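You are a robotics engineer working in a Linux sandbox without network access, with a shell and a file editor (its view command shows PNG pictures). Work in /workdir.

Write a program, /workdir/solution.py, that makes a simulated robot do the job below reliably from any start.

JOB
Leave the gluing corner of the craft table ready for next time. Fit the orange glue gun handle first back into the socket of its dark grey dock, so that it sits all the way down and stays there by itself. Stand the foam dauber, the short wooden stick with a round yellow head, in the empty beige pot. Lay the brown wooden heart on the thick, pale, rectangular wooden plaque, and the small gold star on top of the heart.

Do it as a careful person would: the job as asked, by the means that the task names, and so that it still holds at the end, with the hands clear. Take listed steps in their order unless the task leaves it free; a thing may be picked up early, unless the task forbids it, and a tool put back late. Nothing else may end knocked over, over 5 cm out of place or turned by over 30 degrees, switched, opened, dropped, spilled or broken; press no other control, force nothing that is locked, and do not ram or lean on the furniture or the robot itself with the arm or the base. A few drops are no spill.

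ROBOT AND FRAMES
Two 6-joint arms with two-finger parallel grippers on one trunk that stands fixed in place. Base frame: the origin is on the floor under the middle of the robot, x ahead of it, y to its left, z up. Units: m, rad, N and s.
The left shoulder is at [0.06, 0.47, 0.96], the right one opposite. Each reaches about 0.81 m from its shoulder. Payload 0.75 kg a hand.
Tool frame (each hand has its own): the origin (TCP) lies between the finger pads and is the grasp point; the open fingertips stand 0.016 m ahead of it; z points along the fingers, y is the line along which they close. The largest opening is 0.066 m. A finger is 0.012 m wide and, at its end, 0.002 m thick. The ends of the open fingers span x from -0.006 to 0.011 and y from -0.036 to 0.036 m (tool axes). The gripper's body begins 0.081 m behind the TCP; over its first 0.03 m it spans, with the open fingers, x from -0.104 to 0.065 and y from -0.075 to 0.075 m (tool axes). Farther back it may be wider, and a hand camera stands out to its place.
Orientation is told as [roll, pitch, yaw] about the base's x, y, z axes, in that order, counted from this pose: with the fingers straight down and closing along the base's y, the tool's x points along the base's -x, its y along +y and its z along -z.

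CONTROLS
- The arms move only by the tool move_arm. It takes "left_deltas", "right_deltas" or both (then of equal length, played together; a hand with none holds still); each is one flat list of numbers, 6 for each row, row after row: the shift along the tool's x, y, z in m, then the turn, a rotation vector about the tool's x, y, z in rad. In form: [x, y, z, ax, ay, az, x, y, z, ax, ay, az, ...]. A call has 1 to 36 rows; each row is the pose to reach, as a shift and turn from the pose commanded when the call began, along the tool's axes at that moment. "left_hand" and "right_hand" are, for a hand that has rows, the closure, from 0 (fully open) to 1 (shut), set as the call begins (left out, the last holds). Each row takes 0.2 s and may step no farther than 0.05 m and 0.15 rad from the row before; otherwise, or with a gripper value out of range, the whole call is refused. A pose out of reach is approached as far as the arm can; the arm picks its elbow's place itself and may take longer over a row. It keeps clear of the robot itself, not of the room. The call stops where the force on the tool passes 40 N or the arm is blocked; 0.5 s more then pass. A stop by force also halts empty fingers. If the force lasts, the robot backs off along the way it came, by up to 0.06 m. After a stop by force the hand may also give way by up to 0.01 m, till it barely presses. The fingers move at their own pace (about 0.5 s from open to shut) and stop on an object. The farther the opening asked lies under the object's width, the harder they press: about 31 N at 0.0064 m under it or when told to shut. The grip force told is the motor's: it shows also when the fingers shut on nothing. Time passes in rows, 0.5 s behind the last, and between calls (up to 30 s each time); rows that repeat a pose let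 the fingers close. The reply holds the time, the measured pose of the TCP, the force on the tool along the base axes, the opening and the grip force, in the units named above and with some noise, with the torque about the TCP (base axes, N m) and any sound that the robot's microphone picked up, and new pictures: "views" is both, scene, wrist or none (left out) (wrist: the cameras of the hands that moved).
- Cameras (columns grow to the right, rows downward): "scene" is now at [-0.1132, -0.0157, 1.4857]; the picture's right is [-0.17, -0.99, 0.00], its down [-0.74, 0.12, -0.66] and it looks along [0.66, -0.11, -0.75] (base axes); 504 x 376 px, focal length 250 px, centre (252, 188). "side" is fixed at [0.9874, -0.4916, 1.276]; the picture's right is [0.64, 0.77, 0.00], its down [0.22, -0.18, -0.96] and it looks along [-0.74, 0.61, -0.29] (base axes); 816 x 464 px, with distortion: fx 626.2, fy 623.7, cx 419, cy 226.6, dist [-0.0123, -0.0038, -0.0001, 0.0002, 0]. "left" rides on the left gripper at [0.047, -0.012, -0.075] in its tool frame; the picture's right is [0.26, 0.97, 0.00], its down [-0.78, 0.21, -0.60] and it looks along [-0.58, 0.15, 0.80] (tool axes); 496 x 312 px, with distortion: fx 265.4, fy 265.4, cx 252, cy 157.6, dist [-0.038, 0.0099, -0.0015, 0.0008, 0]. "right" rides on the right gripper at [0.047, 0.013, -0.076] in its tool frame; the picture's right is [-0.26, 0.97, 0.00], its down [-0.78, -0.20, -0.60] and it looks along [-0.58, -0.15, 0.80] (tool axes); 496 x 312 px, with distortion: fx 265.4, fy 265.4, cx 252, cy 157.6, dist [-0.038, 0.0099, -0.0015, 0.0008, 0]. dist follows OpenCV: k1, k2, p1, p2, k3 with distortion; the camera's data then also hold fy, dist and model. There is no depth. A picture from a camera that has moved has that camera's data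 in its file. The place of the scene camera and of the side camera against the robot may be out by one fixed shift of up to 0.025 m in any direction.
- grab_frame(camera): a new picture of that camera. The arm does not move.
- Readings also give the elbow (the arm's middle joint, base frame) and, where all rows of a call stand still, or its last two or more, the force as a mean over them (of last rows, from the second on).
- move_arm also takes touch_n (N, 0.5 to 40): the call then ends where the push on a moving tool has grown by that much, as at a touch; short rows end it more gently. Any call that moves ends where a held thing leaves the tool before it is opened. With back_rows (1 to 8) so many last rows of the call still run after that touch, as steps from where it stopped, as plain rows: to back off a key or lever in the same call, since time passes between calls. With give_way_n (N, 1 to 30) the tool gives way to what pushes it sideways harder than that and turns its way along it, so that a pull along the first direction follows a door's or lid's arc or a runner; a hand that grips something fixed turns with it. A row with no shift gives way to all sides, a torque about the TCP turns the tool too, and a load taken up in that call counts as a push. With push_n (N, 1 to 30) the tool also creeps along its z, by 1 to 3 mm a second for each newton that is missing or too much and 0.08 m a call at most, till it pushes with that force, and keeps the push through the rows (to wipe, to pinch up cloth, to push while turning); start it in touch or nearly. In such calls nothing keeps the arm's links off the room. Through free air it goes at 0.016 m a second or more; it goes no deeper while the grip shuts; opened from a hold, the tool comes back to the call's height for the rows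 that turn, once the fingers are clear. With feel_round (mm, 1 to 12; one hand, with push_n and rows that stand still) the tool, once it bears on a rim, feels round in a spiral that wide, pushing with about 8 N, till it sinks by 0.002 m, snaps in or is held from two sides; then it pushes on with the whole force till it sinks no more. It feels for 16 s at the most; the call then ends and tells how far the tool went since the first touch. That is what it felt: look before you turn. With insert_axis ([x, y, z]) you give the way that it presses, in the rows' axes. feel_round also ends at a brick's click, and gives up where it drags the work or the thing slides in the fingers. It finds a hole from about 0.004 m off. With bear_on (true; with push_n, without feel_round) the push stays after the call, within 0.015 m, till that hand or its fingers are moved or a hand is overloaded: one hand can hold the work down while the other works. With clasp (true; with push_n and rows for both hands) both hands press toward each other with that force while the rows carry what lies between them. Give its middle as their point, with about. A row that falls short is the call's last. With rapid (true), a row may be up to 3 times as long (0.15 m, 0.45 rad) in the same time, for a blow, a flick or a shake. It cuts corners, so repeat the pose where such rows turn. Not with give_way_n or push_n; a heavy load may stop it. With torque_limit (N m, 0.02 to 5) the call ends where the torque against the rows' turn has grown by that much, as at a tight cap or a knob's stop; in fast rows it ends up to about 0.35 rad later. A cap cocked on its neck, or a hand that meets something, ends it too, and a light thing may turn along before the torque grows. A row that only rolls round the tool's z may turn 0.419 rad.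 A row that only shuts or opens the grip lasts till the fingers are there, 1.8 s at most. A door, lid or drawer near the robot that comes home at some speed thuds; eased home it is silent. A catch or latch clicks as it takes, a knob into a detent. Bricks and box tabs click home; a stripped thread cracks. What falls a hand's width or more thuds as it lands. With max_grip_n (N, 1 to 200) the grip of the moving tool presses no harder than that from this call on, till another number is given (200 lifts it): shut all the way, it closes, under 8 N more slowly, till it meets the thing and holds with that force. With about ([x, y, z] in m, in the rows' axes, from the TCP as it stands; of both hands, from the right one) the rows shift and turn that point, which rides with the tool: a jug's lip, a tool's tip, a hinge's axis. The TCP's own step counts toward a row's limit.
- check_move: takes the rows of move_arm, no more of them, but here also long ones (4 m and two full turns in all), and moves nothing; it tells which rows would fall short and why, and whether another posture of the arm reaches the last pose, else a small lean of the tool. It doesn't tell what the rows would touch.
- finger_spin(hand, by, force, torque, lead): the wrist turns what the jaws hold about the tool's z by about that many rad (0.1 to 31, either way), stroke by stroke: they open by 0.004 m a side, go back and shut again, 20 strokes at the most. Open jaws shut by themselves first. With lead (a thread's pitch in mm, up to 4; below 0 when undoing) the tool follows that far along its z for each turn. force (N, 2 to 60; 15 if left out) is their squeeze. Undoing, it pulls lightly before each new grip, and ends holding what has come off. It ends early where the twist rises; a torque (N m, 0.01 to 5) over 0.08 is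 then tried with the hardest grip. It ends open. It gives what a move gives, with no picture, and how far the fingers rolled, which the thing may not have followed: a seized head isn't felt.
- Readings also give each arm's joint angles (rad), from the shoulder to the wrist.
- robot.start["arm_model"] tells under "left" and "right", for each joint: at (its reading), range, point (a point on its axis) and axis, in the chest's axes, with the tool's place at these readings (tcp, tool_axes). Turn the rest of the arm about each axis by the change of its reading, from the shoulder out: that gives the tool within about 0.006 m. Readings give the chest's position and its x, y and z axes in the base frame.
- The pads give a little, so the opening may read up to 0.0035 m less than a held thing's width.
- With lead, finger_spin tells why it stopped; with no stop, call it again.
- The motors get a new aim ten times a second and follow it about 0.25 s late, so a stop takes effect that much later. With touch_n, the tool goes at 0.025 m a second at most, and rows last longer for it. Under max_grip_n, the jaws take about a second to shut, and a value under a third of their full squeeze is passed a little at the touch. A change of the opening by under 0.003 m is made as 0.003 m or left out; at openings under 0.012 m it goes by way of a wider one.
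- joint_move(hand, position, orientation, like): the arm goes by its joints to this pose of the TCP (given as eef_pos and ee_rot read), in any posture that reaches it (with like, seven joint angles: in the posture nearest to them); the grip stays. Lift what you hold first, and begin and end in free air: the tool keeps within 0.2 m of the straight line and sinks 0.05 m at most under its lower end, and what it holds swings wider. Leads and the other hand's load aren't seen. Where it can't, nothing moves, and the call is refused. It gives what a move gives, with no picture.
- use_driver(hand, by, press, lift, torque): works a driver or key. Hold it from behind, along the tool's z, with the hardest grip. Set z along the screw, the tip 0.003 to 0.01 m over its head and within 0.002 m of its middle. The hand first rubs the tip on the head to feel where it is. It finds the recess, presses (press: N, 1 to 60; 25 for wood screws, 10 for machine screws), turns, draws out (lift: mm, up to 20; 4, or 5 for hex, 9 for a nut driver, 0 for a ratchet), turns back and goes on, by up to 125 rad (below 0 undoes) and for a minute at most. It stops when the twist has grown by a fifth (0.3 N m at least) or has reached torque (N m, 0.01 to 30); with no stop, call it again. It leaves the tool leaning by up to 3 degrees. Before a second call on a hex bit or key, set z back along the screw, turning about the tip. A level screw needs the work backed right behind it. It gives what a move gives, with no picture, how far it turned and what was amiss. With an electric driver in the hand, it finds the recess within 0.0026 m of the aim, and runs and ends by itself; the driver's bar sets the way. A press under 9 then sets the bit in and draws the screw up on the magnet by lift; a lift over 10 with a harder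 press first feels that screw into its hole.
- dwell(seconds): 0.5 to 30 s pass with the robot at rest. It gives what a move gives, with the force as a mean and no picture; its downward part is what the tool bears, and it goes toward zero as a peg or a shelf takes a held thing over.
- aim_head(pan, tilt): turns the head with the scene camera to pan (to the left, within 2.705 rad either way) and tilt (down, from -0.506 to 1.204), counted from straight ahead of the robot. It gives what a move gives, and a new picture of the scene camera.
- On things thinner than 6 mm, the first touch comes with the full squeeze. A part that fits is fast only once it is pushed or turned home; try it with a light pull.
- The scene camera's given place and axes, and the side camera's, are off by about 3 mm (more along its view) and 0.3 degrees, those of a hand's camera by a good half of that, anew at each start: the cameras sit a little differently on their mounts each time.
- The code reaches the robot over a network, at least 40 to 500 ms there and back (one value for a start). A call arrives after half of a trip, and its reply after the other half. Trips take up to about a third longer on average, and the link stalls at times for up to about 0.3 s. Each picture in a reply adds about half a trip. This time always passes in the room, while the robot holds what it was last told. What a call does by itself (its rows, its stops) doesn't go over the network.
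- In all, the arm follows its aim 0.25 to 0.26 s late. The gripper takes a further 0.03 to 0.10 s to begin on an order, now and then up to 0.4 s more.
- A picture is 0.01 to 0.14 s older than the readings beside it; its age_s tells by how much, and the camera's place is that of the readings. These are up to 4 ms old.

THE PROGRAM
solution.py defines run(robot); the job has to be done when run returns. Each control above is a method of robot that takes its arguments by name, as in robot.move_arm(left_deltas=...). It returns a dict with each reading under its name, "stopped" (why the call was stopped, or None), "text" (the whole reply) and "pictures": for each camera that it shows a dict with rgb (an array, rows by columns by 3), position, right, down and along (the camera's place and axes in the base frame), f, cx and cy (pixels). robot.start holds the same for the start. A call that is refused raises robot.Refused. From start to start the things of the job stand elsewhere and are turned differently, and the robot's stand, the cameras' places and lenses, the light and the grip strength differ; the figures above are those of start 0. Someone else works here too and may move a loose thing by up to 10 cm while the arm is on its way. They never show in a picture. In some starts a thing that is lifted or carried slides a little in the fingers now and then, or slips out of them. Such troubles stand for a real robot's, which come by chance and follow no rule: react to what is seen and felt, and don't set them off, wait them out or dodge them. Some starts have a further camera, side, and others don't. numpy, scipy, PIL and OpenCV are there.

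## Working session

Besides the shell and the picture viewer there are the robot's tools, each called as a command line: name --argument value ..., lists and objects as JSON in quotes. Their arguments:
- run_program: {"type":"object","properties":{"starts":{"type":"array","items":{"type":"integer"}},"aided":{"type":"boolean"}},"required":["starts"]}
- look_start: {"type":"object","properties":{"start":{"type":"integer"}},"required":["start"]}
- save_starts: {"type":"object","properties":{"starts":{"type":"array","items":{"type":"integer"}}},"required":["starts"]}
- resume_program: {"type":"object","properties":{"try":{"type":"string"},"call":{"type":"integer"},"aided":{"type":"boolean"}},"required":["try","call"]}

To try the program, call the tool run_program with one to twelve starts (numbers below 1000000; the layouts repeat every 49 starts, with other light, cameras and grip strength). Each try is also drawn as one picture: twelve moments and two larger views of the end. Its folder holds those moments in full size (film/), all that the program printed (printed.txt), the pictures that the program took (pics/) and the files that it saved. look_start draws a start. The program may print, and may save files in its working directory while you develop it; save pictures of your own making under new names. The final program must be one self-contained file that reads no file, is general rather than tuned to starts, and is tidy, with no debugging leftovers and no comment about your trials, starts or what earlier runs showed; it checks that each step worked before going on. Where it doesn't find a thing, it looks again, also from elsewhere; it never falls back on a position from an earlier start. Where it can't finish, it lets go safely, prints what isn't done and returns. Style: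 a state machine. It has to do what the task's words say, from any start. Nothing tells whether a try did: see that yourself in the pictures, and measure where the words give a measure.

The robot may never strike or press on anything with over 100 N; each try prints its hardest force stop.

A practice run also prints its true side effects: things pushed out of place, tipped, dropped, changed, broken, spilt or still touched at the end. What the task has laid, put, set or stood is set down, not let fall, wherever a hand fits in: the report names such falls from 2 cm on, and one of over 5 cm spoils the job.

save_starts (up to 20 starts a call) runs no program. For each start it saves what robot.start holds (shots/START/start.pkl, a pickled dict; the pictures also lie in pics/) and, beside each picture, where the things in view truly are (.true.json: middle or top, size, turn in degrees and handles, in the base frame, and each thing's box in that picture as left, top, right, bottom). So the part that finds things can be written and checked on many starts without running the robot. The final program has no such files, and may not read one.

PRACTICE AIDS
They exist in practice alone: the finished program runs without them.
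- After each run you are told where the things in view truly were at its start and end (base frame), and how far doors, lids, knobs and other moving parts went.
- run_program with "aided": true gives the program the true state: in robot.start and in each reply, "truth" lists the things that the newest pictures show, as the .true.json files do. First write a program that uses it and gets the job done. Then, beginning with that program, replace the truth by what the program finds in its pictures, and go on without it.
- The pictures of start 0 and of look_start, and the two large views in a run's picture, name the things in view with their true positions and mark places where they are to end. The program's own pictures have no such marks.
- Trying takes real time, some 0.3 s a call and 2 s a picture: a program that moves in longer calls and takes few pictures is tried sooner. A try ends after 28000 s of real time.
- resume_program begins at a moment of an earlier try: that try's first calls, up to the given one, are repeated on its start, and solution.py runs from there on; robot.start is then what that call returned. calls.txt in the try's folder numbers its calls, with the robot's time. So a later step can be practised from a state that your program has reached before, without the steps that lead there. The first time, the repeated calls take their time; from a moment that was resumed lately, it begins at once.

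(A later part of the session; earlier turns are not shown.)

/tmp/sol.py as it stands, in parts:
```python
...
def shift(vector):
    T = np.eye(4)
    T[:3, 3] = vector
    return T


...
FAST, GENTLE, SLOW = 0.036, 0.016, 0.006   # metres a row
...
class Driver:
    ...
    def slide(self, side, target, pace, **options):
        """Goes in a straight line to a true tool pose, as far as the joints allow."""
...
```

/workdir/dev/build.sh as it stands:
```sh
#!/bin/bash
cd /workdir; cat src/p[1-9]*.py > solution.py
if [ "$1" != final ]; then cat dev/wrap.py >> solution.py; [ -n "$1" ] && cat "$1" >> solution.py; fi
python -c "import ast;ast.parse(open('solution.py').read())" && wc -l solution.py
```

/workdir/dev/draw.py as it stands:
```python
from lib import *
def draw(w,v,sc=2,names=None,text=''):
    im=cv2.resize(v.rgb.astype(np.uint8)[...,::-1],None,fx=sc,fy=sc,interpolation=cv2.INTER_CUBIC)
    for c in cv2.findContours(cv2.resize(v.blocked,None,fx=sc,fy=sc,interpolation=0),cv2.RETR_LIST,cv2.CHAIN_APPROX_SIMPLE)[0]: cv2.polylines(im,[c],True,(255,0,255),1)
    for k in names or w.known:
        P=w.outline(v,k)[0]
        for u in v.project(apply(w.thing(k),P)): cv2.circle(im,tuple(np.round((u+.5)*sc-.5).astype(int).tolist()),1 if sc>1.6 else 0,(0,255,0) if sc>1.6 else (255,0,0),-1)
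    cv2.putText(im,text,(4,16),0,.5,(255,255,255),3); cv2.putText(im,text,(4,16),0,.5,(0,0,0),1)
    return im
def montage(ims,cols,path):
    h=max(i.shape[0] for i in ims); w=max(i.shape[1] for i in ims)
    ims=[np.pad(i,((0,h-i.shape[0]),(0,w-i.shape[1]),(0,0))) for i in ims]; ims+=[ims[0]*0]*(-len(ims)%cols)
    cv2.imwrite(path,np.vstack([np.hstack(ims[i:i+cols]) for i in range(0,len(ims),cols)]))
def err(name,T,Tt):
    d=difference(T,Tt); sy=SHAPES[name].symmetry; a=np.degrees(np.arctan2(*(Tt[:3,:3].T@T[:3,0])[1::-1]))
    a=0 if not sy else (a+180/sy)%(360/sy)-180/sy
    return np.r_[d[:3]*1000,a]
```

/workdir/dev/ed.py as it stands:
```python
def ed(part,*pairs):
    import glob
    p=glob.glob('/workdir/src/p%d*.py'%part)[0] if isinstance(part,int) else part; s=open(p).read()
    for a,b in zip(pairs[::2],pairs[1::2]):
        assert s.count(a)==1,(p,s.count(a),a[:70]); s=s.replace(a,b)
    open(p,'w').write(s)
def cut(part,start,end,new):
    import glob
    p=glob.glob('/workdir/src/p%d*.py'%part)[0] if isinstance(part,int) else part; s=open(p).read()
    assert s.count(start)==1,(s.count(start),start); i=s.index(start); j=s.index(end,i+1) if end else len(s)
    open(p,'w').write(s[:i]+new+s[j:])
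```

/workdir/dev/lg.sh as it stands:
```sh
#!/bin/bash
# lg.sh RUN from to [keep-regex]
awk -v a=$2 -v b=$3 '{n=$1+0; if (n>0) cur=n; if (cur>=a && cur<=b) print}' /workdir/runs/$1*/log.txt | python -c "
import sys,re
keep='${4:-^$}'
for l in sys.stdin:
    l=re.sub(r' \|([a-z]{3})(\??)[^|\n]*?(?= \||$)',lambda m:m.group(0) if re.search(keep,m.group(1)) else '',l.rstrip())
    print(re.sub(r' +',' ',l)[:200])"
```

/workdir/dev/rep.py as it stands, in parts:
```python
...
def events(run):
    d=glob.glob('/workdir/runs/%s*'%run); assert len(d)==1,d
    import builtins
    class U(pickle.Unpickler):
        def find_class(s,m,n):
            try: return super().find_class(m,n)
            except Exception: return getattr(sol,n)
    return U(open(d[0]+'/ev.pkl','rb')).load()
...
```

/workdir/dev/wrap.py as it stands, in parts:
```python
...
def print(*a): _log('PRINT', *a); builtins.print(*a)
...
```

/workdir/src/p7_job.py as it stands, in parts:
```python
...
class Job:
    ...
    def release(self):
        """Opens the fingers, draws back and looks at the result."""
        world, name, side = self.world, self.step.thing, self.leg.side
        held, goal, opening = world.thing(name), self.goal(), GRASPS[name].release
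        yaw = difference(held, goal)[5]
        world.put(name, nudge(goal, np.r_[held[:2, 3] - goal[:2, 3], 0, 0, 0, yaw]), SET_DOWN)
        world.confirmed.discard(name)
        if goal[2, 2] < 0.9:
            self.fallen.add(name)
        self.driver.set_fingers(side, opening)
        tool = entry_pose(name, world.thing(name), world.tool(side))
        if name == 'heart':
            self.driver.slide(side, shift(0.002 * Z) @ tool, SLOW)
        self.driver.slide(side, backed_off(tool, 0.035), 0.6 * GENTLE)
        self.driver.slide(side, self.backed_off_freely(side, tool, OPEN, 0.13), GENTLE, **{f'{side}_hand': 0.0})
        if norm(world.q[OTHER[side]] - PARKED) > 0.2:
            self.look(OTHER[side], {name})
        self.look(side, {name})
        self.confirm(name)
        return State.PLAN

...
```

run_program --starts '[39,49,50,51,52,53,54,55,56,57]' --aided true

```text
start 39: the program ran to its end; ended at 437 s after 190 calls; force stops 0; side effects: none; picture: runs/024_start39/film.png
truly, at the start (base frame, m): glue gun middle [0.57, -0.054, 0.928], turned 180.0 degrees; glue dock top [0.62, 0.1, 0.876], turned -90.0 degrees; foam dauber middle [0.408, 0.179, 0.91], turned 64.0 degrees; stir stick pot middle [0.338, 0.157, 0.9], turned -92.0 degrees; wooden heart middle [0.391, 0.049, 0.865], turned -158.0 degrees; pine plaque middle [0.376, -0.078, 0.867], turned -171.0 degrees; star charm middle [0.474, -0.077, 0.862], turned -90.0 degrees; gold foil seal middle [0.36, 0.27, 0.874], turned 180.0 degrees; gold foil seal middle [0.42, 0.27, 0.874], turned 180.0 degrees; foil seal rack middle [0.42, 0.27, 0.867], turned 180.0 degrees; gold foil seal middle [0.48, 0.27, 0.874], turned 180.0 degrees; glue gun dock power switch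 middle [0.56, 0.141, 0.879], slid to 0.0 (shut 0.0, open 0.012); glue gun trigger middle [0.57, -0.028, 0.938], turned to -0.0 degrees (shut 0.0, open 15.0); glue gun dock middle [0.58, 0.1, 0.881], turned -90.0 degrees; seal embosser lever middle [0.39, 0.515, 0.993], turned to -0.0 degrees (shut 0.0, open 55.0); seal embosser middle [0.39, 0.47, 0.888], turned 0.0 degrees
truly, at the end (base frame, m): glue gun middle [0.612, 0.101, 0.944], turned -90.0 degrees; glue dock top [0.62, 0.1, 0.876], turned -90.0 degrees; foam dauber middle [0.338, 0.156, 0.914], turned 47.0 degrees; stir stick pot middle [0.338, 0.157, 0.9], turned -92.0 degrees; wooden heart middle [0.377, -0.078, 0.879], turned -142.0 degrees; pine plaque middle [0.376, -0.078, 0.867], turned -171.0 degrees; star charm middle [0.38, -0.08, 0.886], turned -75.0 degrees; seal embosser lever middle [0.39, 0.515, 0.993], turned to -0.0 degrees (shut 0.0, open 55.0); seal embosser middle [0.39, 0.47, 0.888], turned 0.0 degrees; gold foil seal middle [0.36, 0.27, 0.874], turned 180.0 degrees; gold foil seal middle [0.42, 0.27, 0.874], turned 180.0 degrees; foil seal rack middle [0.42, 0.27, 0.867], turned 180.0 degrees; gold foil seal middle [0.48, 0.27, 0.874], turned 180.0 degrees
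truly, parts that move: glue gun dock power switch slides from 0 (shut) to 12 (open) mm: 0 at the start, 0 to 0 on the way, 0 at the end; glue gun trigger turns from 0 (shut) to 15 (open) degrees: -0 at the start, -0 to -0 on the way, -0 at the end; seal embosser lever turns from 0 (shut) to 55 (open) degrees: -0 at the start, -0 to -0 on the way, -0 at the end; roller embosser crank turns from 0 (shut) to 360 (open) degrees: 0 at the start, 0 to 0 on the way, 0 at the end
CARRY: the right arm was stopped: stopped in row 5 (right hand): the held thing left the tool; the commanded pose is now the measured one
The gluing corner is ready.
calls 190 real 694s

start 49: the program ran to its end; ended at 369 s after 166 calls; force stops 0; side effects: none; picture: runs/024_start49/film.png
truly, at the start (base frame, m): glue gun middle [0.57, -0.103, 0.928], turned -180.0 degrees; glue dock top [0.62, 0.05, 0.876], turned -90.0 degrees; foam dauber middle [0.33, 0.082, 0.91], turned 23.0 degrees; stir stick pot middle [0.412, 0.111, 0.9], turned 36.0 degrees; wooden heart middle [0.395, -0.044, 0.865], turned 73.0 degrees; pine plaque middle [0.413, -0.203, 0.867], turned 166.0 degrees; star charm middle [0.478, -0.115, 0.862], turned -43.0 degrees; gold foil seal middle [0.36, 0.22, 0.874], turned -180.0 degrees; gold foil seal middle [0.42, 0.22, 0.874], turned -180.0 degrees; foil seal rack middle [0.42, 0.22, 0.867], turned -180.0 degrees; glue gun trigger middle [0.57, -0.077, 0.938], turned to -0.0 degrees (shut 0.0, open 15.0); gold foil seal middle [0.48, 0.22, 0.874], turned -180.0 degrees; glue gun dock power switch middle [0.56, 0.091, 0.879], slid to 0.0 (shut 0.0, open 0.012); seal embosser lever middle [0.39, 0.465, 0.993], turned to -0.0 degrees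 (shut 0.0, open 55.0); glue gun dock middle [0.58, 0.05, 0.881], turned -90.0 degrees; seal embosser middle [0.39, 0.42, 0.888], turned 0.0 degrees
truly, at the end (base frame, m): glue gun middle [0.612, 0.05, 0.944], turned -90.0 degrees; glue dock top [0.62, 0.05, 0.876], turned -90.0 degrees; foam dauber middle [0.412, 0.112, 0.914], turned 34.0 degrees; stir stick pot middle [0.412, 0.111, 0.9], turned 36.0 degrees; wooden heart middle [0.415, -0.204, 0.879], turned 55.0 degrees; pine plaque middle [0.414, -0.204, 0.867], turned 165.0 degrees; star charm middle [0.414, -0.201, 0.886], turned -37.0 degrees; seal embosser lever middle [0.39, 0.465, 0.993], turned to -0.0 degrees (shut 0.0, open 55.0); seal embosser middle [0.39, 0.42, 0.888], turned 0.0 degrees; gold foil seal middle [0.36, 0.22, 0.874], turned -180.0 degrees; gold foil seal middle [0.42, 0.22, 0.874], turned -180.0 degrees; foil seal rack middle [0.42, 0.22, 0.867], turned -180.0 degrees; gold foil seal middle [0.48, 0.22, 0.874], turned -180.0 degrees
truly, parts that move: glue gun trigger turns from 0 (shut) to 15 (open) degrees: -0 at the start, -0 to -0 on the way, -0 at the end; glue gun dock power switch slides from 0 (shut) to 12 (open) mm: 0 at the start, 0 to 0 on the way, 0 at the end; seal embosser lever turns from 0 (shut) to 55 (open) degrees: -0 at the start, -0 to -0 on the way, -0 at the end; roller embosser crank turns from 0 (shut) to 360 (open) degrees: 0 at the start, 0 to 0 on the way, 0 at the end
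The gluing corner is ready.
calls 166 real 587s

start 50: the program ran to its end; ended at 495 s after 196 calls; force stops 0; side effects: none; picture: runs/024_start50/film.png
truly, at the start (base frame, m): glue gun middle [0.57, -0.054, 0.928], turned 180.0 degrees; glue dock top [0.62, 0.1, 0.876], turned -90.0 degrees; foam dauber middle [0.418, 0.08, 0.91], turned 73.0 degrees; stir stick pot middle [0.43, 0.19, 0.9], turned 114.0 degrees; wooden heart middle [0.357, -0.005, 0.865], turned 161.0 degrees; pine plaque middle [0.373, -0.137, 0.867], turned 178.0 degrees; star charm middle [0.626, -0.121, 0.862], turned -43.0 degrees; gold foil seal middle [0.36, 0.27, 0.874], turned 180.0 degrees; gold foil seal middle [0.42, 0.27, 0.874], turned 180.0 degrees; foil seal rack middle [0.42, 0.27, 0.867], turned 180.0 degrees; gold foil seal middle [0.48, 0.27, 0.874], turned 180.0 degrees; glue gun dock power switch middle [0.56, 0.141, 0.879], slid to 0.0 (shut 0.0, open 0.012); glue gun trigger middle [0.57, -0.028, 0.938], turned to -0.0 degrees (shut 0.0, open 15.0); seal embosser lever middle [0.39, 0.515, 0.993], turned to -0.0 degrees (shut 0.0, open 55.0); glue gun dock middle [0.58, 0.1, 0.881], turned -90.0 degrees; seal embosser middle [0.39, 0.47, 0.888], turned 0.0 degrees
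truly, at the end (base frame, m): glue gun middle [0.614, 0.1, 0.944], turned -90.0 degrees; glue dock top [0.62, 0.1, 0.876], turned -90.0 degrees; foam dauber middle [0.431, 0.19, 0.914], turned 89.0 degrees; stir stick pot middle [0.43, 0.19, 0.9], turned 114.0 degrees; wooden heart middle [0.369, -0.131, 0.879], turned 151.0 degrees; pine plaque middle [0.372, -0.132, 0.867], turned -179.0 degrees; star charm middle [0.371, -0.131, 0.886], turned -1.0 degrees; seal embosser lever middle [0.39, 0.515, 0.993], turned to -0.0 degrees (shut 0.0, open 55.0); seal embosser middle [0.39, 0.47, 0.888], turned 0.0 degrees; gold foil seal middle [0.36, 0.27, 0.874], turned 180.0 degrees; gold foil seal middle [0.42, 0.27, 0.874], turned 180.0 degrees; foil seal rack middle [0.42, 0.27, 0.867], turned 180.0 degrees; gold foil seal middle [0.48, 0.27, 0.874], turned 180.0 degrees
truly, parts that move: glue gun dock power switch slides from 0 (shut) to 12 (open) mm: 0 at the start, 0 to 0 on the way, 0 at the end; glue gun trigger turns from 0 (shut) to 15 (open) degrees: -0 at the start, -0 to -0 on the way, -0 at the end; seal embosser lever turns from 0 (shut) to 55 (open) degrees: -0 at the start, -0 to -0 on the way, -0 at the end; roller embosser crank turns from 0 (shut) to 360 (open) degrees: 0 at the start, 0 to 0 on the way, 0 at the end; roller embosser roller turns from 0 (shut) to 360 (open) degrees: -0 at the start, -0 to -0 on the way, -0 at the end
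The gluing corner is ready.
calls 196 real 758s

start 51: the program ran to its end; ended at 453 s after 179 calls; force stops 0; side effects: none; picture: runs/024_start51/film.png
truly, at the start (base frame, m): glue gun middle [0.57, -0.053, 0.928], turned -180.0 degrees; glue dock top [0.62, 0.1, 0.876], turned -90.0 degrees; foam dauber middle [0.32, 0.143, 0.91], turned -100.0 degrees; stir stick pot middle [0.389, 0.129, 0.9], turned -88.0 degrees; wooden heart middle [0.398, 0.021, 0.865], turned 50.0 degrees; pine plaque middle [0.452, -0.122, 0.867], turned 174.0 degrees; star charm middle [0.513, -0.026, 0.862], turned -19.0 degrees; gold foil seal middle [0.36, 0.27, 0.874], turned -180.0 degrees; gold foil seal middle [0.42, 0.27, 0.874], turned -180.0 degrees; foil seal rack middle [0.42, 0.27, 0.867], turned -180.0 degrees; gold foil seal middle [0.48, 0.27, 0.874], turned -180.0 degrees; glue gun dock power switch middle [0.56, 0.141, 0.879], slid to 0.0 (shut 0.0, open 0.012); seal embosser lever middle [0.39, 0.515, 0.993], turned to -0.0 degrees (shut 0.0, open 55.0); glue gun trigger middle [0.57, -0.027, 0.938], turned to -0.0 degrees (shut 0.0, open 15.0); glue gun dock middle [0.58, 0.1, 0.881], turned -90.0 degrees; seal embosser middle [0.39, 0.47, 0.888], turned 0.0 degrees
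truly, at the end (base frame, m): glue gun middle [0.615, 0.1, 0.944], turned -90.0 degrees; glue dock top [0.62, 0.1, 0.876], turned -90.0 degrees; foam dauber middle [0.389, 0.13, 0.914], turned -102.0 degrees; stir stick pot middle [0.389, 0.129, 0.9], turned -88.0 degrees; wooden heart middle [0.453, -0.12, 0.879], turned 34.0 degrees; pine plaque middle [0.452, -0.122, 0.867], turned 174.0 degrees; star charm middle [0.45, -0.12, 0.886], turned -79.0 degrees; seal embosser lever middle [0.39, 0.515, 0.993], turned to -0.0 degrees (shut 0.0, open 55.0); seal embosser middle [0.39, 0.47, 0.888], turned 0.0 degrees; gold foil seal middle [0.36, 0.27, 0.874], turned -180.0 degrees; gold foil seal middle [0.42, 0.27, 0.874], turned -180.0 degrees; foil seal rack middle [0.42, 0.27, 0.867], turned -180.0 degrees; gold foil seal middle [0.48, 0.27, 0.874], turned -180.0 degrees
truly, parts that move: glue gun dock power switch slides from 0 (shut) to 12 (open) mm: 0 at the start, 0 to 0 on the way, 0 at the end; seal embosser lever turns from 0 (shut) to 55 (open) degrees: -0 at the start, -0 to -0 on the way, -0 at the end; glue gun trigger turns from 0 (shut) to 15 (open) degrees: -0 at the start, -0 to -0 on the way, -0 at the end; roller embosser crank turns from 0 (shut) to 360 (open) degrees: 0 at the start, 0 to 0 on the way, 0 at the end
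GRIP: the fingers have shut to 0.000 m, which does not fit the star
The gluing corner is ready.
calls 179 real 711s

start 52: the program ran to its end; ended at 306 s after 140 calls; force stops 0; side effects: none; picture: runs/024_start52/film.png
truly, at the start (base frame, m): glue gun middle [0.507, -0.229, 0.928], turned 135.0 degrees; glue dock top [0.651, -0.156, 0.876], turned -135.0 degrees; foam dauber middle [0.52, -0.027, 0.91], turned -110.0 degrees; stir stick pot middle [0.503, 0.076, 0.9], turned -76.0 degrees; wooden heart middle [0.399, -0.049, 0.865], turned -9.0 degrees; pine plaque middle [0.304, -0.16, 0.867], turned -118.0 degrees; star charm middle [0.427, -0.234, 0.862], turned -36.0 degrees; glue gun trigger middle [0.525, -0.21, 0.938], turned to -0.0 degrees (shut 0.0, open 15.0)
truly, at the end (base frame, m): glue gun middle [0.647, -0.149, 0.944], turned -135.0 degrees; glue dock top [0.651, -0.156, 0.876], turned -135.0 degrees; foam dauber middle [0.503, 0.076, 0.914], turned -86.0 degrees; stir stick pot middle [0.503, 0.076, 0.9], turned -76.0 degrees; wooden heart middle [0.299, -0.157, 0.879], turned -10.0 degrees; pine plaque middle [0.304, -0.16, 0.867], turned -118.0 degrees; star charm middle [0.301, -0.157, 0.886], turned -21.0 degrees
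truly, parts that move: glue gun trigger turns from 0 (shut) to 15 (open) degrees: -0 at the start, -0 to -0 on the way, -0 at the end; glue gun dock power switch slides from 0 (shut) to 12 (open) mm: 0 at the start, 0 to 0 on the way, 0 at the end; seal embosser lever turns from 0 (shut) to 55 (open) degrees: -0 at the start, -0 to -0 on the way, -0 at the end; roller embosser crank turns from 0 (shut) to 360 (open) degrees: 0 at the start, 0 to 0 on the way, 0 at the end
The gluing corner is ready.
calls 140 real 486s

start 53: the program ran to its end; ended at 331 s after 152 calls; force stops 0; side effects: none; picture: runs/024_start53/film.png
truly, at the start (base frame, m): glue gun middle [0.57, -0.004, 0.928], turned 180.0 degrees; glue dock top [0.62, 0.15, 0.876], turned -90.0 degrees; foam dauber middle [0.438, 0.142, 0.91], turned -55.0 degrees; stir stick pot middle [0.329, 0.206, 0.9], turned -109.0 degrees; wooden heart middle [0.359, 0.053, 0.865], turned -123.0 degrees; pine plaque middle [0.369, -0.091, 0.867], turned -52.0 degrees; star charm middle [0.505, 0.018, 0.862], turned 149.0 degrees; gold foil seal middle [0.36, 0.32, 0.874], turned 180.0 degrees; gold foil seal middle [0.42, 0.32, 0.874], turned 180.0 degrees; foil seal rack middle [0.42, 0.32, 0.867], turned 180.0 degrees; gold foil seal middle [0.48, 0.32, 0.874], turned 180.0 degrees; glue gun dock power switch middle [0.56, 0.191, 0.879], slid to 0.0 (shut 0.0, open 0.012); seal embosser lever middle [0.39, 0.565, 0.993], turned to -0.0 degrees (shut 0.0, open 55.0); glue gun trigger middle [0.57, 0.022, 0.938], turned to -0.0 degrees (shut 0.0, open 15.0); glue gun dock middle [0.58, 0.15, 0.881], turned -90.0 degrees; seal embosser middle [0.39, 0.52, 0.888], turned 0.0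 degrees
truly, at the end (base frame, m): glue gun middle [0.614, 0.15, 0.944], turned -90.0 degrees; glue dock top [0.62, 0.15, 0.876], turned -90.0 degrees; foam dauber middle [0.329, 0.206, 0.914], turned -50.0 degrees; stir stick pot middle [0.329, 0.206, 0.9], turned -109.0 degrees; wooden heart middle [0.374, -0.087, 0.879], turned -113.0 degrees; pine plaque middle [0.369, -0.091, 0.867], turned -53.0 degrees; star charm middle [0.372, -0.09, 0.886], turned 140.0 degrees; seal embosser lever middle [0.39, 0.565, 0.993], turned to -0.0 degrees (shut 0.0, open 55.0); seal embosser middle [0.39, 0.52, 0.888], turned 0.0 degrees; gold foil seal middle [0.36, 0.32, 0.874], turned 180.0 degrees; gold foil seal middle [0.42, 0.32, 0.874], turned 180.0 degrees; foil seal rack middle [0.42, 0.32, 0.867], turned 180.0 degrees; gold foil seal middle [0.48, 0.32, 0.874], turned 180.0 degrees
truly, parts that move: glue gun dock power switch slides from 0 (shut) to 12 (open) mm: 0 at the start, 0 to 0 on the way, 0 at the end; seal embosser lever turns from 0 (shut) to 55 (open) degrees: -0 at the start, -0 to -0 on the way, -0 at the end; glue gun trigger turns from 0 (shut) to 15 (open) degrees: -0 at the start, -0 to -0 on the way, -0 at the end
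The gluing corner is ready.
calls 152 real 528s

start 54: the program ran to its end; ended at 366 s after 166 calls; force stops 0; side effects: none; picture: runs/024_start54/film.png
truly, at the start (base frame, m): glue gun middle [0.57, -0.054, 0.928], turned 180.0 degrees; glue dock top [0.62, 0.1, 0.876], turned -90.0 degrees; foam dauber middle [0.42, 0.099, 0.91], turned -10.0 degrees; stir stick pot middle [0.338, 0.164, 0.9], turned -68.0 degrees; wooden heart middle [0.405, -0.01, 0.865], turned 84.0 degrees; pine plaque middle [0.423, -0.132, 0.867], turned -21.0 degrees; star charm middle [0.508, -0.11, 0.862], turned 162.0 degrees; gold foil seal middle [0.36, 0.27, 0.874], turned 180.0 degrees; gold foil seal middle [0.42, 0.27, 0.874], turned 180.0 degrees; foil seal rack middle [0.42, 0.27, 0.867], turned 180.0 degrees; gold foil seal middle [0.48, 0.27, 0.874], turned 180.0 degrees; glue gun trigger middle [0.57, -0.028, 0.938], turned to -0.0 degrees (shut 0.0, open 15.0); glue gun dock power switch middle [0.56, 0.141, 0.879], slid to 0.0 (shut 0.0, open 0.012); glue gun dock middle [0.58, 0.1, 0.881], turned -90.0 degrees; seal embosser lever middle [0.39, 0.515, 0.993], turned to -0.0 degrees (shut 0.0, open 55.0); seal embosser middle [0.39, 0.47, 0.888], turned 0.0 degrees
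truly, at the end (base frame, m): glue gun middle [0.613, 0.1, 0.944], turned -89.0 degrees; glue dock top [0.62, 0.1, 0.876], turned -90.0 degrees; foam dauber middle [0.338, 0.164, 0.914], turned -8.0 degrees; stir stick pot middle [0.338, 0.164, 0.9], turned -68.0 degrees; wooden heart middle [0.423, -0.132, 0.879], turned 59.0 degrees; pine plaque middle [0.423, -0.132, 0.867], turned -21.0 degrees; star charm middle [0.422, -0.131, 0.886], turned 153.0 degrees; seal embosser lever middle [0.39, 0.515, 0.993], turned to -0.0 degrees (shut 0.0, open 55.0); seal embosser middle [0.39, 0.47, 0.888], turned 0.0 degrees; gold foil seal middle [0.36, 0.27, 0.874], turned 180.0 degrees; gold foil seal middle [0.42, 0.27, 0.874], turned 180.0 degrees; foil seal rack middle [0.42, 0.27, 0.867], turned 180.0 degrees; gold foil seal middle [0.48, 0.27, 0.874], turned 180.0 degrees
truly, parts that move: glue gun trigger turns from 0 (shut) to 15 (open) degrees: -0 at the start, -0 to -0 on the way, -0 at the end; glue gun dock power switch slides from 0 (shut) to 12 (open) mm: 0 at the start, 0 to 0 on the way, 0 at the end; seal embosser lever turns from 0 (shut) to 55 (open) degrees: -0 at the start, -0 to -0 on the way, -0 at the end; roller embosser crank turns from 0 (shut) to 360 (open) degrees: 0 at the start, 0 to 0 on the way, 0 at the end
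The gluing corner is ready.
calls 166 real 598s

start 55: the program ran to its end; ended at 366 s after 168 calls; force stops 0; side effects: none; picture: runs/024_start55/film.png
truly, at the start (base frame, m): glue gun middle [0.57, -0.054, 0.928], turned 180.0 degrees; glue dock top [0.62, 0.1, 0.876], turned -90.0 degrees; foam dauber middle [0.334, 0.087, 0.91], turned -64.0 degrees; stir stick pot middle [0.394, 0.16, 0.9], turned -174.0 degrees; wooden heart middle [0.37, -0.007, 0.865], turned 83.0 degrees; pine plaque middle [0.421, -0.147, 0.867], turned 40.0 degrees; star charm middle [0.511, -0.142, 0.862], turned 155.0 degrees; gold foil seal middle [0.36, 0.27, 0.874], turned 180.0 degrees; gold foil seal middle [0.42, 0.27, 0.874], turned 180.0 degrees; foil seal rack middle [0.42, 0.27, 0.867], turned 180.0 degrees; gold foil seal middle [0.48, 0.27, 0.874], turned 180.0 degrees; glue gun trigger middle [0.57, -0.028, 0.938], turned to -0.0 degrees (shut 0.0, open 15.0); glue gun dock power switch middle [0.56, 0.141, 0.879], slid to 0.0 (shut 0.0, open 0.012); glue gun dock middle [0.58, 0.1, 0.881], turned -90.0 degrees; seal embosser lever middle [0.39, 0.515, 0.993], turned to -0.0 degrees (shut 0.0, open 55.0)
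truly, at the end (base frame, m): glue gun middle [0.615, 0.101, 0.944], turned -89.0 degrees; glue dock top [0.62, 0.1, 0.876], turned -90.0 degrees; foam dauber middle [0.393, 0.16, 0.914], turned -68.0 degrees; stir stick pot middle [0.394, 0.16, 0.9], turned -174.0 degrees; wooden heart middle [0.425, -0.146, 0.879], turned 41.0 degrees; pine plaque middle [0.421, -0.147, 0.867], turned 40.0 degrees; star charm middle [0.423, -0.145, 0.886], turned 165.0 degrees; seal embosser lever middle [0.39, 0.515, 0.993], turned to -0.0 degrees (shut 0.0, open 55.0); seal embosser middle [0.39, 0.47, 0.888], turned 0.0 degrees; gold foil seal middle [0.36, 0.27, 0.874], turned 180.0 degrees; gold foil seal middle [0.42, 0.27, 0.874], turned 180.0 degrees; foil seal rack middle [0.42, 0.27, 0.867], turned 180.0 degrees; gold foil seal middle [0.48, 0.27, 0.874], turned 180.0 degrees
truly, parts that move: glue gun trigger turns from 0 (shut) to 15 (open) degrees: -0 at the start, -0 to -0 on the way, -0 at the end; glue gun dock power switch slides from 0 (shut) to 12 (open) mm: 0 at the start, 0 to 0 on the way, 0 at the end; seal embosser lever turns from 0 (shut) to 55 (open) degrees: -0 at the start, -0 to -0 on the way, -0 at the end; roller embosser crank turns from 0 (shut) to 360 (open) degrees: 0 at the start, 0 to 0 on the way, 0 at the end
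The gluing corner is ready.
calls 168 real 590s

start 56: the program ran to its end; ended at 417 s after 170 calls; force stops 0; side effects: none; picture: runs/024_start56/film.png
truly, at the start (base frame, m): glue gun middle [0.57, -0.054, 0.928], turned 180.0 degrees; glue dock top [0.62, 0.1, 0.876], turned -90.0 degrees; foam dauber middle [0.385, 0.104, 0.91], turned -28.0 degrees; stir stick pot middle [0.384, 0.183, 0.9], turned 57.0 degrees; wooden heart middle [0.347, 0.027, 0.865], turned 172.0 degrees; pine plaque middle [0.385, -0.114, 0.867], turned -35.0 degrees; star charm middle [0.474, -0.126, 0.862], turned -106.0 degrees; gold foil seal middle [0.36, 0.27, 0.874], turned 180.0 degrees; gold foil seal middle [0.42, 0.27, 0.874], turned 180.0 degrees; foil seal rack middle [0.42, 0.27, 0.867], turned 180.0 degrees; gold foil seal middle [0.48, 0.27, 0.874], turned 180.0 degrees; glue gun trigger middle [0.57, -0.028, 0.938], turned to -0.0 degrees (shut 0.0, open 15.0); glue gun dock power switch middle [0.56, 0.141, 0.879], slid to 0.0 (shut 0.0, open 0.012); glue gun dock middle [0.58, 0.1, 0.881], turned -90.0 degrees; seal embosser lever middle [0.39, 0.515, 0.993], turned to -0.0 degrees (shut 0.0, open 55.0); seal embosser middle [0.39, 0.47, 0.888], turned 0.0 degrees
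truly, at the end (base frame, m): glue gun middle [0.616, 0.099, 0.944], turned -89.0 degrees; glue dock top [0.62, 0.1, 0.876], turned -90.0 degrees; foam dauber middle [0.384, 0.183, 0.914], turned -12.0 degrees; stir stick pot middle [0.384, 0.183, 0.9], turned 57.0 degrees; wooden heart middle [0.396, -0.107, 0.879], turned 124.0 degrees; pine plaque middle [0.393, -0.111, 0.867], turned -36.0 degrees; star charm middle [0.393, -0.111, 0.886], turned -118.0 degrees; seal embosser lever middle [0.39, 0.515, 0.993], turned to -0.0 degrees (shut 0.0, open 55.0); seal embosser middle [0.39, 0.47, 0.888], turned 0.0 degrees; gold foil seal middle [0.36, 0.27, 0.874], turned 180.0 degrees; gold foil seal middle [0.42, 0.27, 0.874], turned 180.0 degrees; foil seal rack middle [0.42, 0.27, 0.867], turned 180.0 degrees; gold foil seal middle [0.48, 0.27, 0.874], turned 180.0 degrees
truly, parts that move: glue gun trigger turns from 0 (shut) to 15 (open) degrees: -0 at the start, -0 to -0 on the way, -0 at the end; glue gun dock power switch slides from 0 (shut) to 12 (open) mm: 0 at the start, 0 to 0 on the way, 0 at the end; seal embosser lever turns from 0 (shut) to 55 (open) degrees: -0 at the start, -0 to -0 on the way, -0 at the end; roller embosser crank turns from 0 (shut) to 360 (open) degrees: 0 at the start, 0 to 0 on the way, 0 at the end
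The gluing corner is ready.
calls 170 real 650s

start 57: the program ran to its end; ended at 455 s after 186 calls; force stops 0; side effects: none; picture: runs/024_start57/film.png
truly, at the start (base frame, m): glue gun middle [0.57, -0.103, 0.928], turned -180.0 degrees; glue dock top [0.62, 0.05, 0.876], turned -90.0 degrees; foam dauber middle [0.336, 0.061, 0.91], turned 165.0 degrees; stir stick pot middle [0.436, 0.078, 0.9], turned -89.0 degrees; wooden heart middle [0.404, -0.029, 0.865], turned -161.0 degrees; pine plaque middle [0.362, -0.173, 0.867], turned -19.0 degrees; star charm middle [0.47, -0.154, 0.862], turned 93.0 degrees; gold foil seal middle [0.36, 0.22, 0.874], turned -180.0 degrees; gold foil seal middle [0.42, 0.22, 0.874], turned -180.0 degrees; foil seal rack middle [0.42, 0.22, 0.867], turned -180.0 degrees; gold foil seal middle [0.48, 0.22, 0.874], turned -180.0 degrees; glue gun dock power switch middle [0.56, 0.091, 0.879], slid to 0.0 (shut 0.0, open 0.012); glue gun trigger middle [0.57, -0.077, 0.938], turned to -0.0 degrees (shut 0.0, open 15.0); glue gun dock middle [0.58, 0.05, 0.881], turned -90.0 degrees; seal embosser lever middle [0.39, 0.465, 0.993], turned to -0.0 degrees (shut 0.0, open 55.0); seal embosser middle [0.39, 0.42, 0.888], turned 0.0 degrees
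truly, at the end (base frame, m): glue gun middle [0.615, 0.05, 0.944], turned -90.0 degrees; glue dock top [0.62, 0.05, 0.876], turned -90.0 degrees; foam dauber middle [0.436, 0.078, 0.914], turned 175.0 degrees; stir stick pot middle [0.436, 0.078, 0.9], turned -89.0 degrees; wooden heart middle [0.368, -0.167, 0.879], turned 168.0 degrees; pine plaque middle [0.366, -0.167, 0.867], turned -22.0 degrees; star charm middle [0.367, -0.166, 0.886], turned 109.0 degrees; seal embosser lever middle [0.39, 0.465, 0.993], turned to -0.0 degrees (shut 0.0, open 55.0); seal embosser middle [0.39, 0.42, 0.888], turned 0.0 degrees; gold foil seal middle [0.36, 0.22, 0.874], turned -180.0 degrees; gold foil seal middle [0.42, 0.22, 0.874], turned -180.0 degrees; foil seal rack middle [0.42, 0.22, 0.867], turned -180.0 degrees; gold foil seal middle [0.48, 0.22, 0.874], turned -180.0 degrees
truly, parts that move: glue gun dock power switch slides from 0 (shut) to 12 (open) mm: 0 at the start, 0 to 0 on the way, 0 at the end; glue gun trigger turns from 0 (shut) to 15 (open) degrees: -0 at the start, -0 to -0 on the way, -0 at the end; seal embosser lever turns from 0 (shut) to 55 (open) degrees: -0 at the start, -0 to -0 on the way, -0 at the end; roller embosser crank turns from 0 (shut) to 360 (open) degrees: 0 at the start, 0 to 0 on the way, 0 at the end
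LOWER: the gun has caught on the rim
The gluing corner is ready.
calls 186 real 719s
```

```bash
cd /workdir; cat > dev/moved.py <<'EOF'
# moved.py RUN word : calls at which the truth of a thing changes
from rep import *
ev=events(sys.argv[1]); last=None; st=''
for e in ev:
    if e[0]=='state': st=e[2]
    if e[0]=='call':
        for t in e[4].get('truth',[]):
            if t['name']==sys.argv[2]:
                c=np.r_[t.get('centre',t.get('top')),t['yaw']/1000]
                if last is not None and abs(c-last[1]).max()>.0015: print(last[0],'->',e[1],st,((c-last[1])*1000).round())
                last=(e[1],c)
EOF
cd dev; export PYTHONPATH=.:$PYTHONPATH; for r in 50 56 57; do echo $r; python moved.py 024_start$r 'pine plaque'; done; cd ..; grep -n "PRINT" -B14 runs/024_start57/log.txt | grep -v SEE | cut -c1-170 | head -24
```

```text
50
158 -> 159 RELEASE [   0.    5.    0. -357.]
56
131 -> 132 RELEASE [ 8.  2.  0. -1.]
57
149 -> 150 RELEASE [ 4.  6.  0. -3.]
74-   56 HOLD 0.65 -> 0.65 d0.0,0.0 1.8s ERR [ 0.1 -0.2  1.2] yaw 1 tilt [-0.8  0.4] 1
75-   57 t157 l to [ 590.3   54.5 1040.8] err [ 0.5  0.1 -1.6] 0.5deg F [ 21 -27  -2] w 37.3
76-   59 t164 r to [ 619.4 -103.4 1029.7] err [ 0.7 -1.4 -1.5] 0.4deg F [1 0 4] w 65.9
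79-   61 HOLD 0.67 -> 0.67 d0.0,0.0 1.7s ERR [ 0.  -1.4  1.4] yaw 1 tilt [0.6 1. ] 1
80-   62 t171 l to [ 588.4   51.7 1034.8] err [-0.8 -2.3  0.6] 0.4deg F [-1  1  3] w 37.3
81-   63 t174 l to [ 588.    52.3 1032.4] err [-1.2 -1.7 -1.8] 0.4deg F [ 4 -4 -3] w 37.3
84-   65 HOLD 0.66 -> 0.66 d0.0,0.0 1.6s ERR [ 0.5 -1.1  1.5] yaw 2 tilt [ 0.  -0.2] 1
85-   66 t179 l to [ 589.9   54.7 1027. ] err [ 0.7  0.8 -2.1] 0.2deg F [ 4 -8  0] w 37.3
86-   67 t182 l to [ 590.4   53.6 1024.1] err [ 1.1 -0.3 12.1] 1.4deg F [ 4 -5  8] w 37.3
87:PRINT LOWER: the gun has caught on the rim
--
234-  178 t435 r to [ 371.7 -168.4  901.5] err [ 1.8  0.2 -0.4] 0.4deg F [2 2 6] w 27.5
235-RELEASE (693s) star
236-  179 fingers right -> 43.6 force 0.0 ([0.367, -0.165, 0.886], 109.0, 0)
237-  180 t440 r to [ 371.3 -167.7  936.9] err [0.6 0.5 1.5] 0.5deg F [-1 -1 -9] w 43.6
238-  181 t443 r to [ 366.8 -165.3 1031.5] err [-1.8  1.6  1.1] 0.3deg F [ 0 -1 -8] w 65.5
241-PLAN (707s) star
242-INSPECT (707s) star
243-  184 t449 r to [ 300.  -466.2 1202.4] err [-4.7  3.8  6.5] 1.8deg F [11  0 10] w 65.5
244-  185 t454 l to [ 302.1  473.3 1199.4] err [-2.6  3.5  3.7] 1.5deg F [14 -1 11] w 66.1
246-FINISH (719s) star
247-SET_ASIDE (719s) star
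248:PRINT The gluing corner is ready.
```

```bash
cd /workdir; dev/lg.sh 024_start56 122 135 'hea|pla'; echo; dev/lg.sh 024_start57 142 152 'hea|pla';  echo; dev/lg.sh 024_start50 153 161 'hea|pla'; grep -n "leg heart" runs/024_start5[067]/log.txt | cut -c1-200; grep -n "def entry_pose" -A14 src/*.py; grep -n "heart" src/p2_shapes.py
```

```text
 122 t306 r to [ 397. -120.4 904.6] err [-0.2 -1.9 -5.3] 0.5deg F [-1 -2 4] w 63.9
 123 t309 r to [ 395.8 -118.1 910.8] err [-1.3 0.4 1.1] 0.4deg F [ 1 -1 -9] w 63.9
 124 SEE left 0.1s |HEA 38 92 98 d0.3,0.6 |PLA 77 58 96 d0.2,0.0
 125 SEE right 0.1s |HEA 56 98 91 d0.7,0.6 |PLA? 0 0 0 d0.0,0.0
 125 HOLD 0.88 -> 0.88 d0.0,0.0 0.0s
 126 t315 r to [ 396.6 -117.2 901.4] err [-0.4 0.9 -0.7] 0.1deg F [0 4 8] w 63.9
 127 SEE left 0.1s |HEA 35 91 99 d0.2,0.7 |PLA 77 59 99 d0.1,0.0
 128 SEE right 0.1s |HEA 55 97 91 d0.7,0.8 |PLA 24 83 59 d0.3,0.1
 128 HOLD 0.93 -> 0.93 d0.0,0.0 0.0s
 129 t319 r to [ 397.2 -118.2 896.9] err [0. 0.2 0.2] 0.3deg F [2 4 6] w 63.9
 130 t321 r to [ 398.7 -117.5 894.2] err [1.4 0.9 2.5] 0.6deg F [ 2 5 10] w 63.9
RELEASE (487s) heart
 131 fingers right -> 66.0 force 0.0 ([0.385, -0.113, 0.879], 125.0, 0)
 132 t326 r to [ 419.5 -115.5 891.8] err [-0.5 0.4 -1.7] 0.6deg F [-12 -15 -2] w 66.0
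 133 t328 r to [ 414.7 -116. 927. ] err [-0.5 -0.5 0.8] 0.3deg F [ -1 -1 -10] w 66.0
 134 t331 r to [ 402.6 -115.2 1021.4] err [ 0.5 -0.8 1.2] 0.3deg F [ 0 -2 -10] w 66.0
 135 SEE left 0.1s |HEA 99 94 98 d6.4,0.8 |pla? 99 29 99 d0.8,0.0

 142 SEE left 0.1s |HEA 33 84 99 d0.3,0.5 |PLA 80 66 98 d0.0,0.0
 143 SEE right 0.1s |HEA 53 96 87 d0.2,0.7 |PLA 30 72 98 d0.2,0.0
 143 HOLD 0.87 -> 0.87 d0.0,0.0 0.0s
 144 t362 r to [ 376.8 -169.7 901.2] err [-0.7 0.3 -1.6] 0.6deg F [1 3 6] w 63.7
 145 SEE left 0.1s |HEA 33 88 99 d0.1,0.7 |PLA 78 67 99 d0.0,0.0
 146 SEE right 0.1s |HEA 55 96 86 d0.3,0.9 |PLA 34 73 99 d0.3,0.0
 146 HOLD 0.88 -> 0.88 d0.0,0.0 0.0s
 147 t366 r to [ 378. -170.7 895.6] err [ 0.4 -0.7 -2. ] 0.6deg F [1 3 6] w 63.7
 148 t368 r to [ 379.3 -169.9 894.8] err [1.8 0.1 2.1] 0.5deg F [ 4 2 15] w 63.5
RELEASE (578s) heart
 149 fingers right -> 65.9 force 0.1 ([0.363, -0.172, 0.879], 171.0, 0)
 150 t372 r to [ 393.2 -154.6 892.8] err [ 0.2 -1.7 -1.6] 0.1deg F [-11 -11 1] w 66.1
 151 t375 r to [ 389. -155.7 928.4] err [-0.4 0.4 1.3] 0.1deg F [ 0 -1 -10] w 66.1
 152 t378 r to [ 377.2 -162.8 1022.6] err [-2.4 1.8 1.3] 0.4deg F [ 2 1 -8] w 66.1

 153 t390 r to [ 365.7 -132.9 898.6] err [-0.2 0.3 -2.2] 0.4deg F [4 4 6] w 64.0
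 154 SEE left 0.1s |HEA 55 95 99 d0.5,0.4 |PLA 68 71 99 d0.0,0.0
 155 SEE right 0.1s |HEA 84 95 90 d0.4,0.6 |PLA 37 90 99 d0.1,0.0
 155 HOLD 0.92 -> 0.92 d0.0,0.0 0.0s
 156 t394 r to [ 365.4 -132.4 897.6] err [-0.3 0.9 1.2] 0.4deg F [10 11 -3] w 64.0
 157 t397 r to [ 365.3 -131.8 894.3] err [-0.4 1.5 2.9] 0.4deg F [ 3 4 12] w 64.0
RELEASE (600s) heart
 158 fingers right -> 65.9 force 0.1 ([0.374, -0.136, 0.879], 148.0, 0)
 159 t402 r to [ 365.4 -111. 891. ] err [-0.4 -0.4 -1.6] 0.2deg F [-12 -15 -2] w 65.9
 160 t404 r to [ 366.9 -112.7 926.8] err [ 0.9 -0.3 1.2] 0.3deg F [-2 -1 -9] w 65.9
 161 t407 r to [ 366. -117.6 1022.6] err [-0.5 -0.7 2.1] 0.3deg F [-1 1 -8] w 65.9
runs/024_start50/log.txt:160:  leg heart right  tilt 5 at [10.   0.8 17.6] roll -0 q [0.99, 0.73, 1.07, 0.07, 1.29, 2.26]
runs/024_start56/log.txt:133:  leg heart right  tilt 15 at [-12.7  -3.1  19.1] roll 0 q [1.05, 0.73, 1.08, -0.07, 1.08, 0.26]
runs/024_start57/log.txt:159:  leg heart right  tilt 15 at [-12.7  -3.1  19.1] roll 0 q [0.86, 0.7, 1.14, 0.13, 1.07, -0.5]
src/p2_shapes.py:309:def entry_pose(name, thing, tool):
src/p2_shapes.py-310-    """The pose at which the open fingers come down beside a thing, to hold it with the tool at the given pose."""
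src/p2_shapes.py-311-    grasps, grasp = GRASPS[name], inv(thing) @ tool
src/p2_shapes.py-312-    nearest = norm(grasps.poses[:, :3, :3] - grasp[:3, :3], axis=(1, 2)).argmin()
src/p2_shapes.py-313-    return shift(thing[:3, :3] @ grasps.entries[nearest]) @ tool
src/p2_shapes.py-314-
src/p2_shapes.py-315-
src/p2_shapes.py-316-def grasp_set(name, candidates, opening, *rest):
src/p2_shapes.py-317-    """Those of the candidates in which the open hand is clear of the thing itself."""
src/p2_shapes.py-318-    points = SHAPES[name].solids.points
src/p2_shapes.py-319-    kept = [(tool, cost, entry) for tool, cost, entry in candidates
src/p2_shapes.py-320-            if HAND_BODY.gap(apply(inv(tool), points)) > 0.007
src/p2_shapes.py-321-            and all(FINGER_BODY.gap(apply(inv(T), points - entry)) > 0.0025 for T in finger_poses(tool, opening))]
src/p2_shapes.py-322-    return Grasps(*(np.array(column) for column in zip(*kept)), opening, *rest)
src/p2_shapes.py-323-
178:def heart_shape():
208:SHAPES = {'dock': dock_shape(), 'gun': gun_shape(), 'heart': heart_shape(), 'pot': pot_shape(),
217:    Step('heart', 'plaque', PLAQUE_TOP * Z, 0.0, 0.014, 'the heart on the plaque'),
218:    Step('star', 'heart', HEART_TOP * Z + 0.002 * Y, 0.0, 0.011, 'the star on the heart'),
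226:           'heart': [('plaque', PLAQUE_TOP), ('dock', 0.012)],
227:           'star': [('heart', HEART_TOP), ('plaque', PLAQUE_TOP), ('dock', 0.012)]}
292:def heart_grasps():
293:    """The heart is as wide as the fingers open. They take the slim wedge between a lobe and the side opposite."""
327:          'heart': grasp_set('heart', heart_grasps(), OPEN, OPEN, (0.050, 0.067), 20),
```

```bash
cd /workdir/dev; export PYTHONPATH=.:$PYTHONPATH; python - <<'EOF'
from ed import *
ed(7,"self.driver.slide(side, shift(0.002 * Z) @ tool, SLOW)","self.driver.slide(side, shift(0.004 * Z) @ tool, SLOW)")
EOF
cd ..; dev/build.sh; dev/lg.sh 024_start51 140 172 'sta' | grep -v "^ *[0-9]* t[0-9]* l" | head -50
```

```text
2346 solution.py
 140 SEE right 0.1s |STA 99 88 99 d0.1,0.0
 141 t358 r to [507.4 -32. 882.4] err [-2.1 -1.9 -4.4] 1.1deg F [-18 -16 0] w 54.0
 142 t361 r to [509.4 -30.1 884.6] err [-0.1 0. -2.1] 0.3deg F [ 4 3 -7] w 54.0
 143 t364 r to [511.6 -28.3 881.2] err [0.5 0.7 4.3] 0.7deg F [-12 -11 1] w 54.0
GRIP (558s) star
 144 fingers right -> 0.0 force 24.8 ([0.519, -0.005, 0.862], -55.0, 0)
PRINT GRIP: the fingers have shut to 0.000 m, which does not fit the star
RECOVER (561s) star
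 145 fingers right -> 43.6 force 0.0 ([0.519, -0.005, 0.862], -55.0, 0)
 146 t373 r to [493.8 -38.1 985.4] err [0.2 2.4 6.1] 0.7deg F [ 3 2 -8] w 43.6
PLAN (570s) star
SEARCH (570s) star
 147 t376 r to [425.8 -81.2 989.2] err [ 1.7 -1.4 2.3] 0.7deg F [18 19 3] w 65.7
 148 SEE right 1.0s |STA 99 88 97 d22.2,35.7
PLAN (575s) star
 leg star right tilt 30 at [-1.8 -0.6 18. ] roll 0 q [0.82, 0.82, 0.98, -0.15, 0.83, 0.29]
REACH (582s) star
 149 t387 r to [ 485.7 -27.9 1022.5] err [ 0.7 2.2 -0.4] 0.3deg F [-7 -8 0] w 65.7
 150 SEE right 0.1s |STA? 0 0 0 d0.0,0.0
 151 t391 r to [501.1 -20.2 937.8] err [-2.1 -2.6 -2.9] 0.5deg F [-7 -7 2] w 53.6
 152 SEE right 0.1s |STA 96 97 94 d0.1,0.0
 153 t394 r to [510.6 -10.6 905.8] err [-0.5 1.6 0.8] 0.2deg F [-16 -18 0] w 53.6
 154 SEE right 0.1s |STA 99 95 94 d0.1,0.1
 155 t398 r to [515.7 -7.7 890.3] err [0.5 1.7 3.8] 0.9deg F [3 5 6] w 53.6
 156 t400 r to [517.5 -8.1 878.6] err [0.3 0. 1.7] 0.2deg F [-20 -20 2] w 53.6
GRIP (612s) star
 157 fingers right -> 27.4 force 33.1 ([0.52, -0.003, 0.862], -55.0, 0)
 158 t405 r to [518.8 -10. 914.1] err [-0.7 -2.7 -5.1] 1.0deg F [ 0 -1 -9] w 27.4
CARRY (622s) star
 159 SEE right 0.1s |STA 75 97 49 d3.2,1.0
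 159 HOLD 0.97 -> 0.97 d0.0,0.0 0.0s
 160 t410 r to [ 448.3 -121.4 932.9] err [-0.8 2.4 6.7] 1.3deg F [14 15 -2] w 27.4
LOWER (633s) star
 162 SEE left 0.1s |HEA 85 83 99 d0.2,0.1 |STA? 0 0 0 d0.1,0.0
 163 SEE right 0.1s |HEA 39 96 99 d0.2,0.1 |STA 77 93 98 d0.5,0.7
 163 HOLD 0.89 -> 0.89 d0.0,0.0 0.0s
 164 t421 r to [ 448.1 -124.4 916.9] err [-0.5 -0.2 -3.5] 0.7deg F [-2 -3 4] w 27.4
 165 SEE left 0.1s |HEA 75 82 94 d0.1,0.1 |STA? 0 0 0 d0.1,0.0
 166 SEE right 0.1s |HEA 42 97 99 d0.2,0.0 |STA 77 97 95 d0.3,0.2
 166 HOLD 0.96 -> 0.96 d0.0,0.0 0.0s
 167 t425 r to [ 449. -124. 912.] err [ 0.7 0.6 -0.3] 0.3deg F [1 1 6] w 27.4
 168 SEE left 0.1s |HEA 72 85 99 d0.1,0.1 |STA? 0 0 0 d0.1,0.0
 169 SEE right 0.1s |HEA 45 96 99 d0.1,0.1 |STA 75 97 98 d0.2,0.2
 169 HOLD 0.97 -> 0.97 d0.0,0.0 0.0s
 170 t430 r to [ 447.9 -124.3 907.2] err [-0.6 0.2 -0.1] 0.3deg F [1 3 6] w 27.4
 171 t432 r to [ 448.9 -124.1 902.3] err [0.4 0.3 0.1] 0.4deg F [3 5 9] w 27.6
RELEASE (682s) star
 172 fingers right -> 43.6 force 0.0 ([0.45, -0.119, 0.886], -79.0, 0)
```

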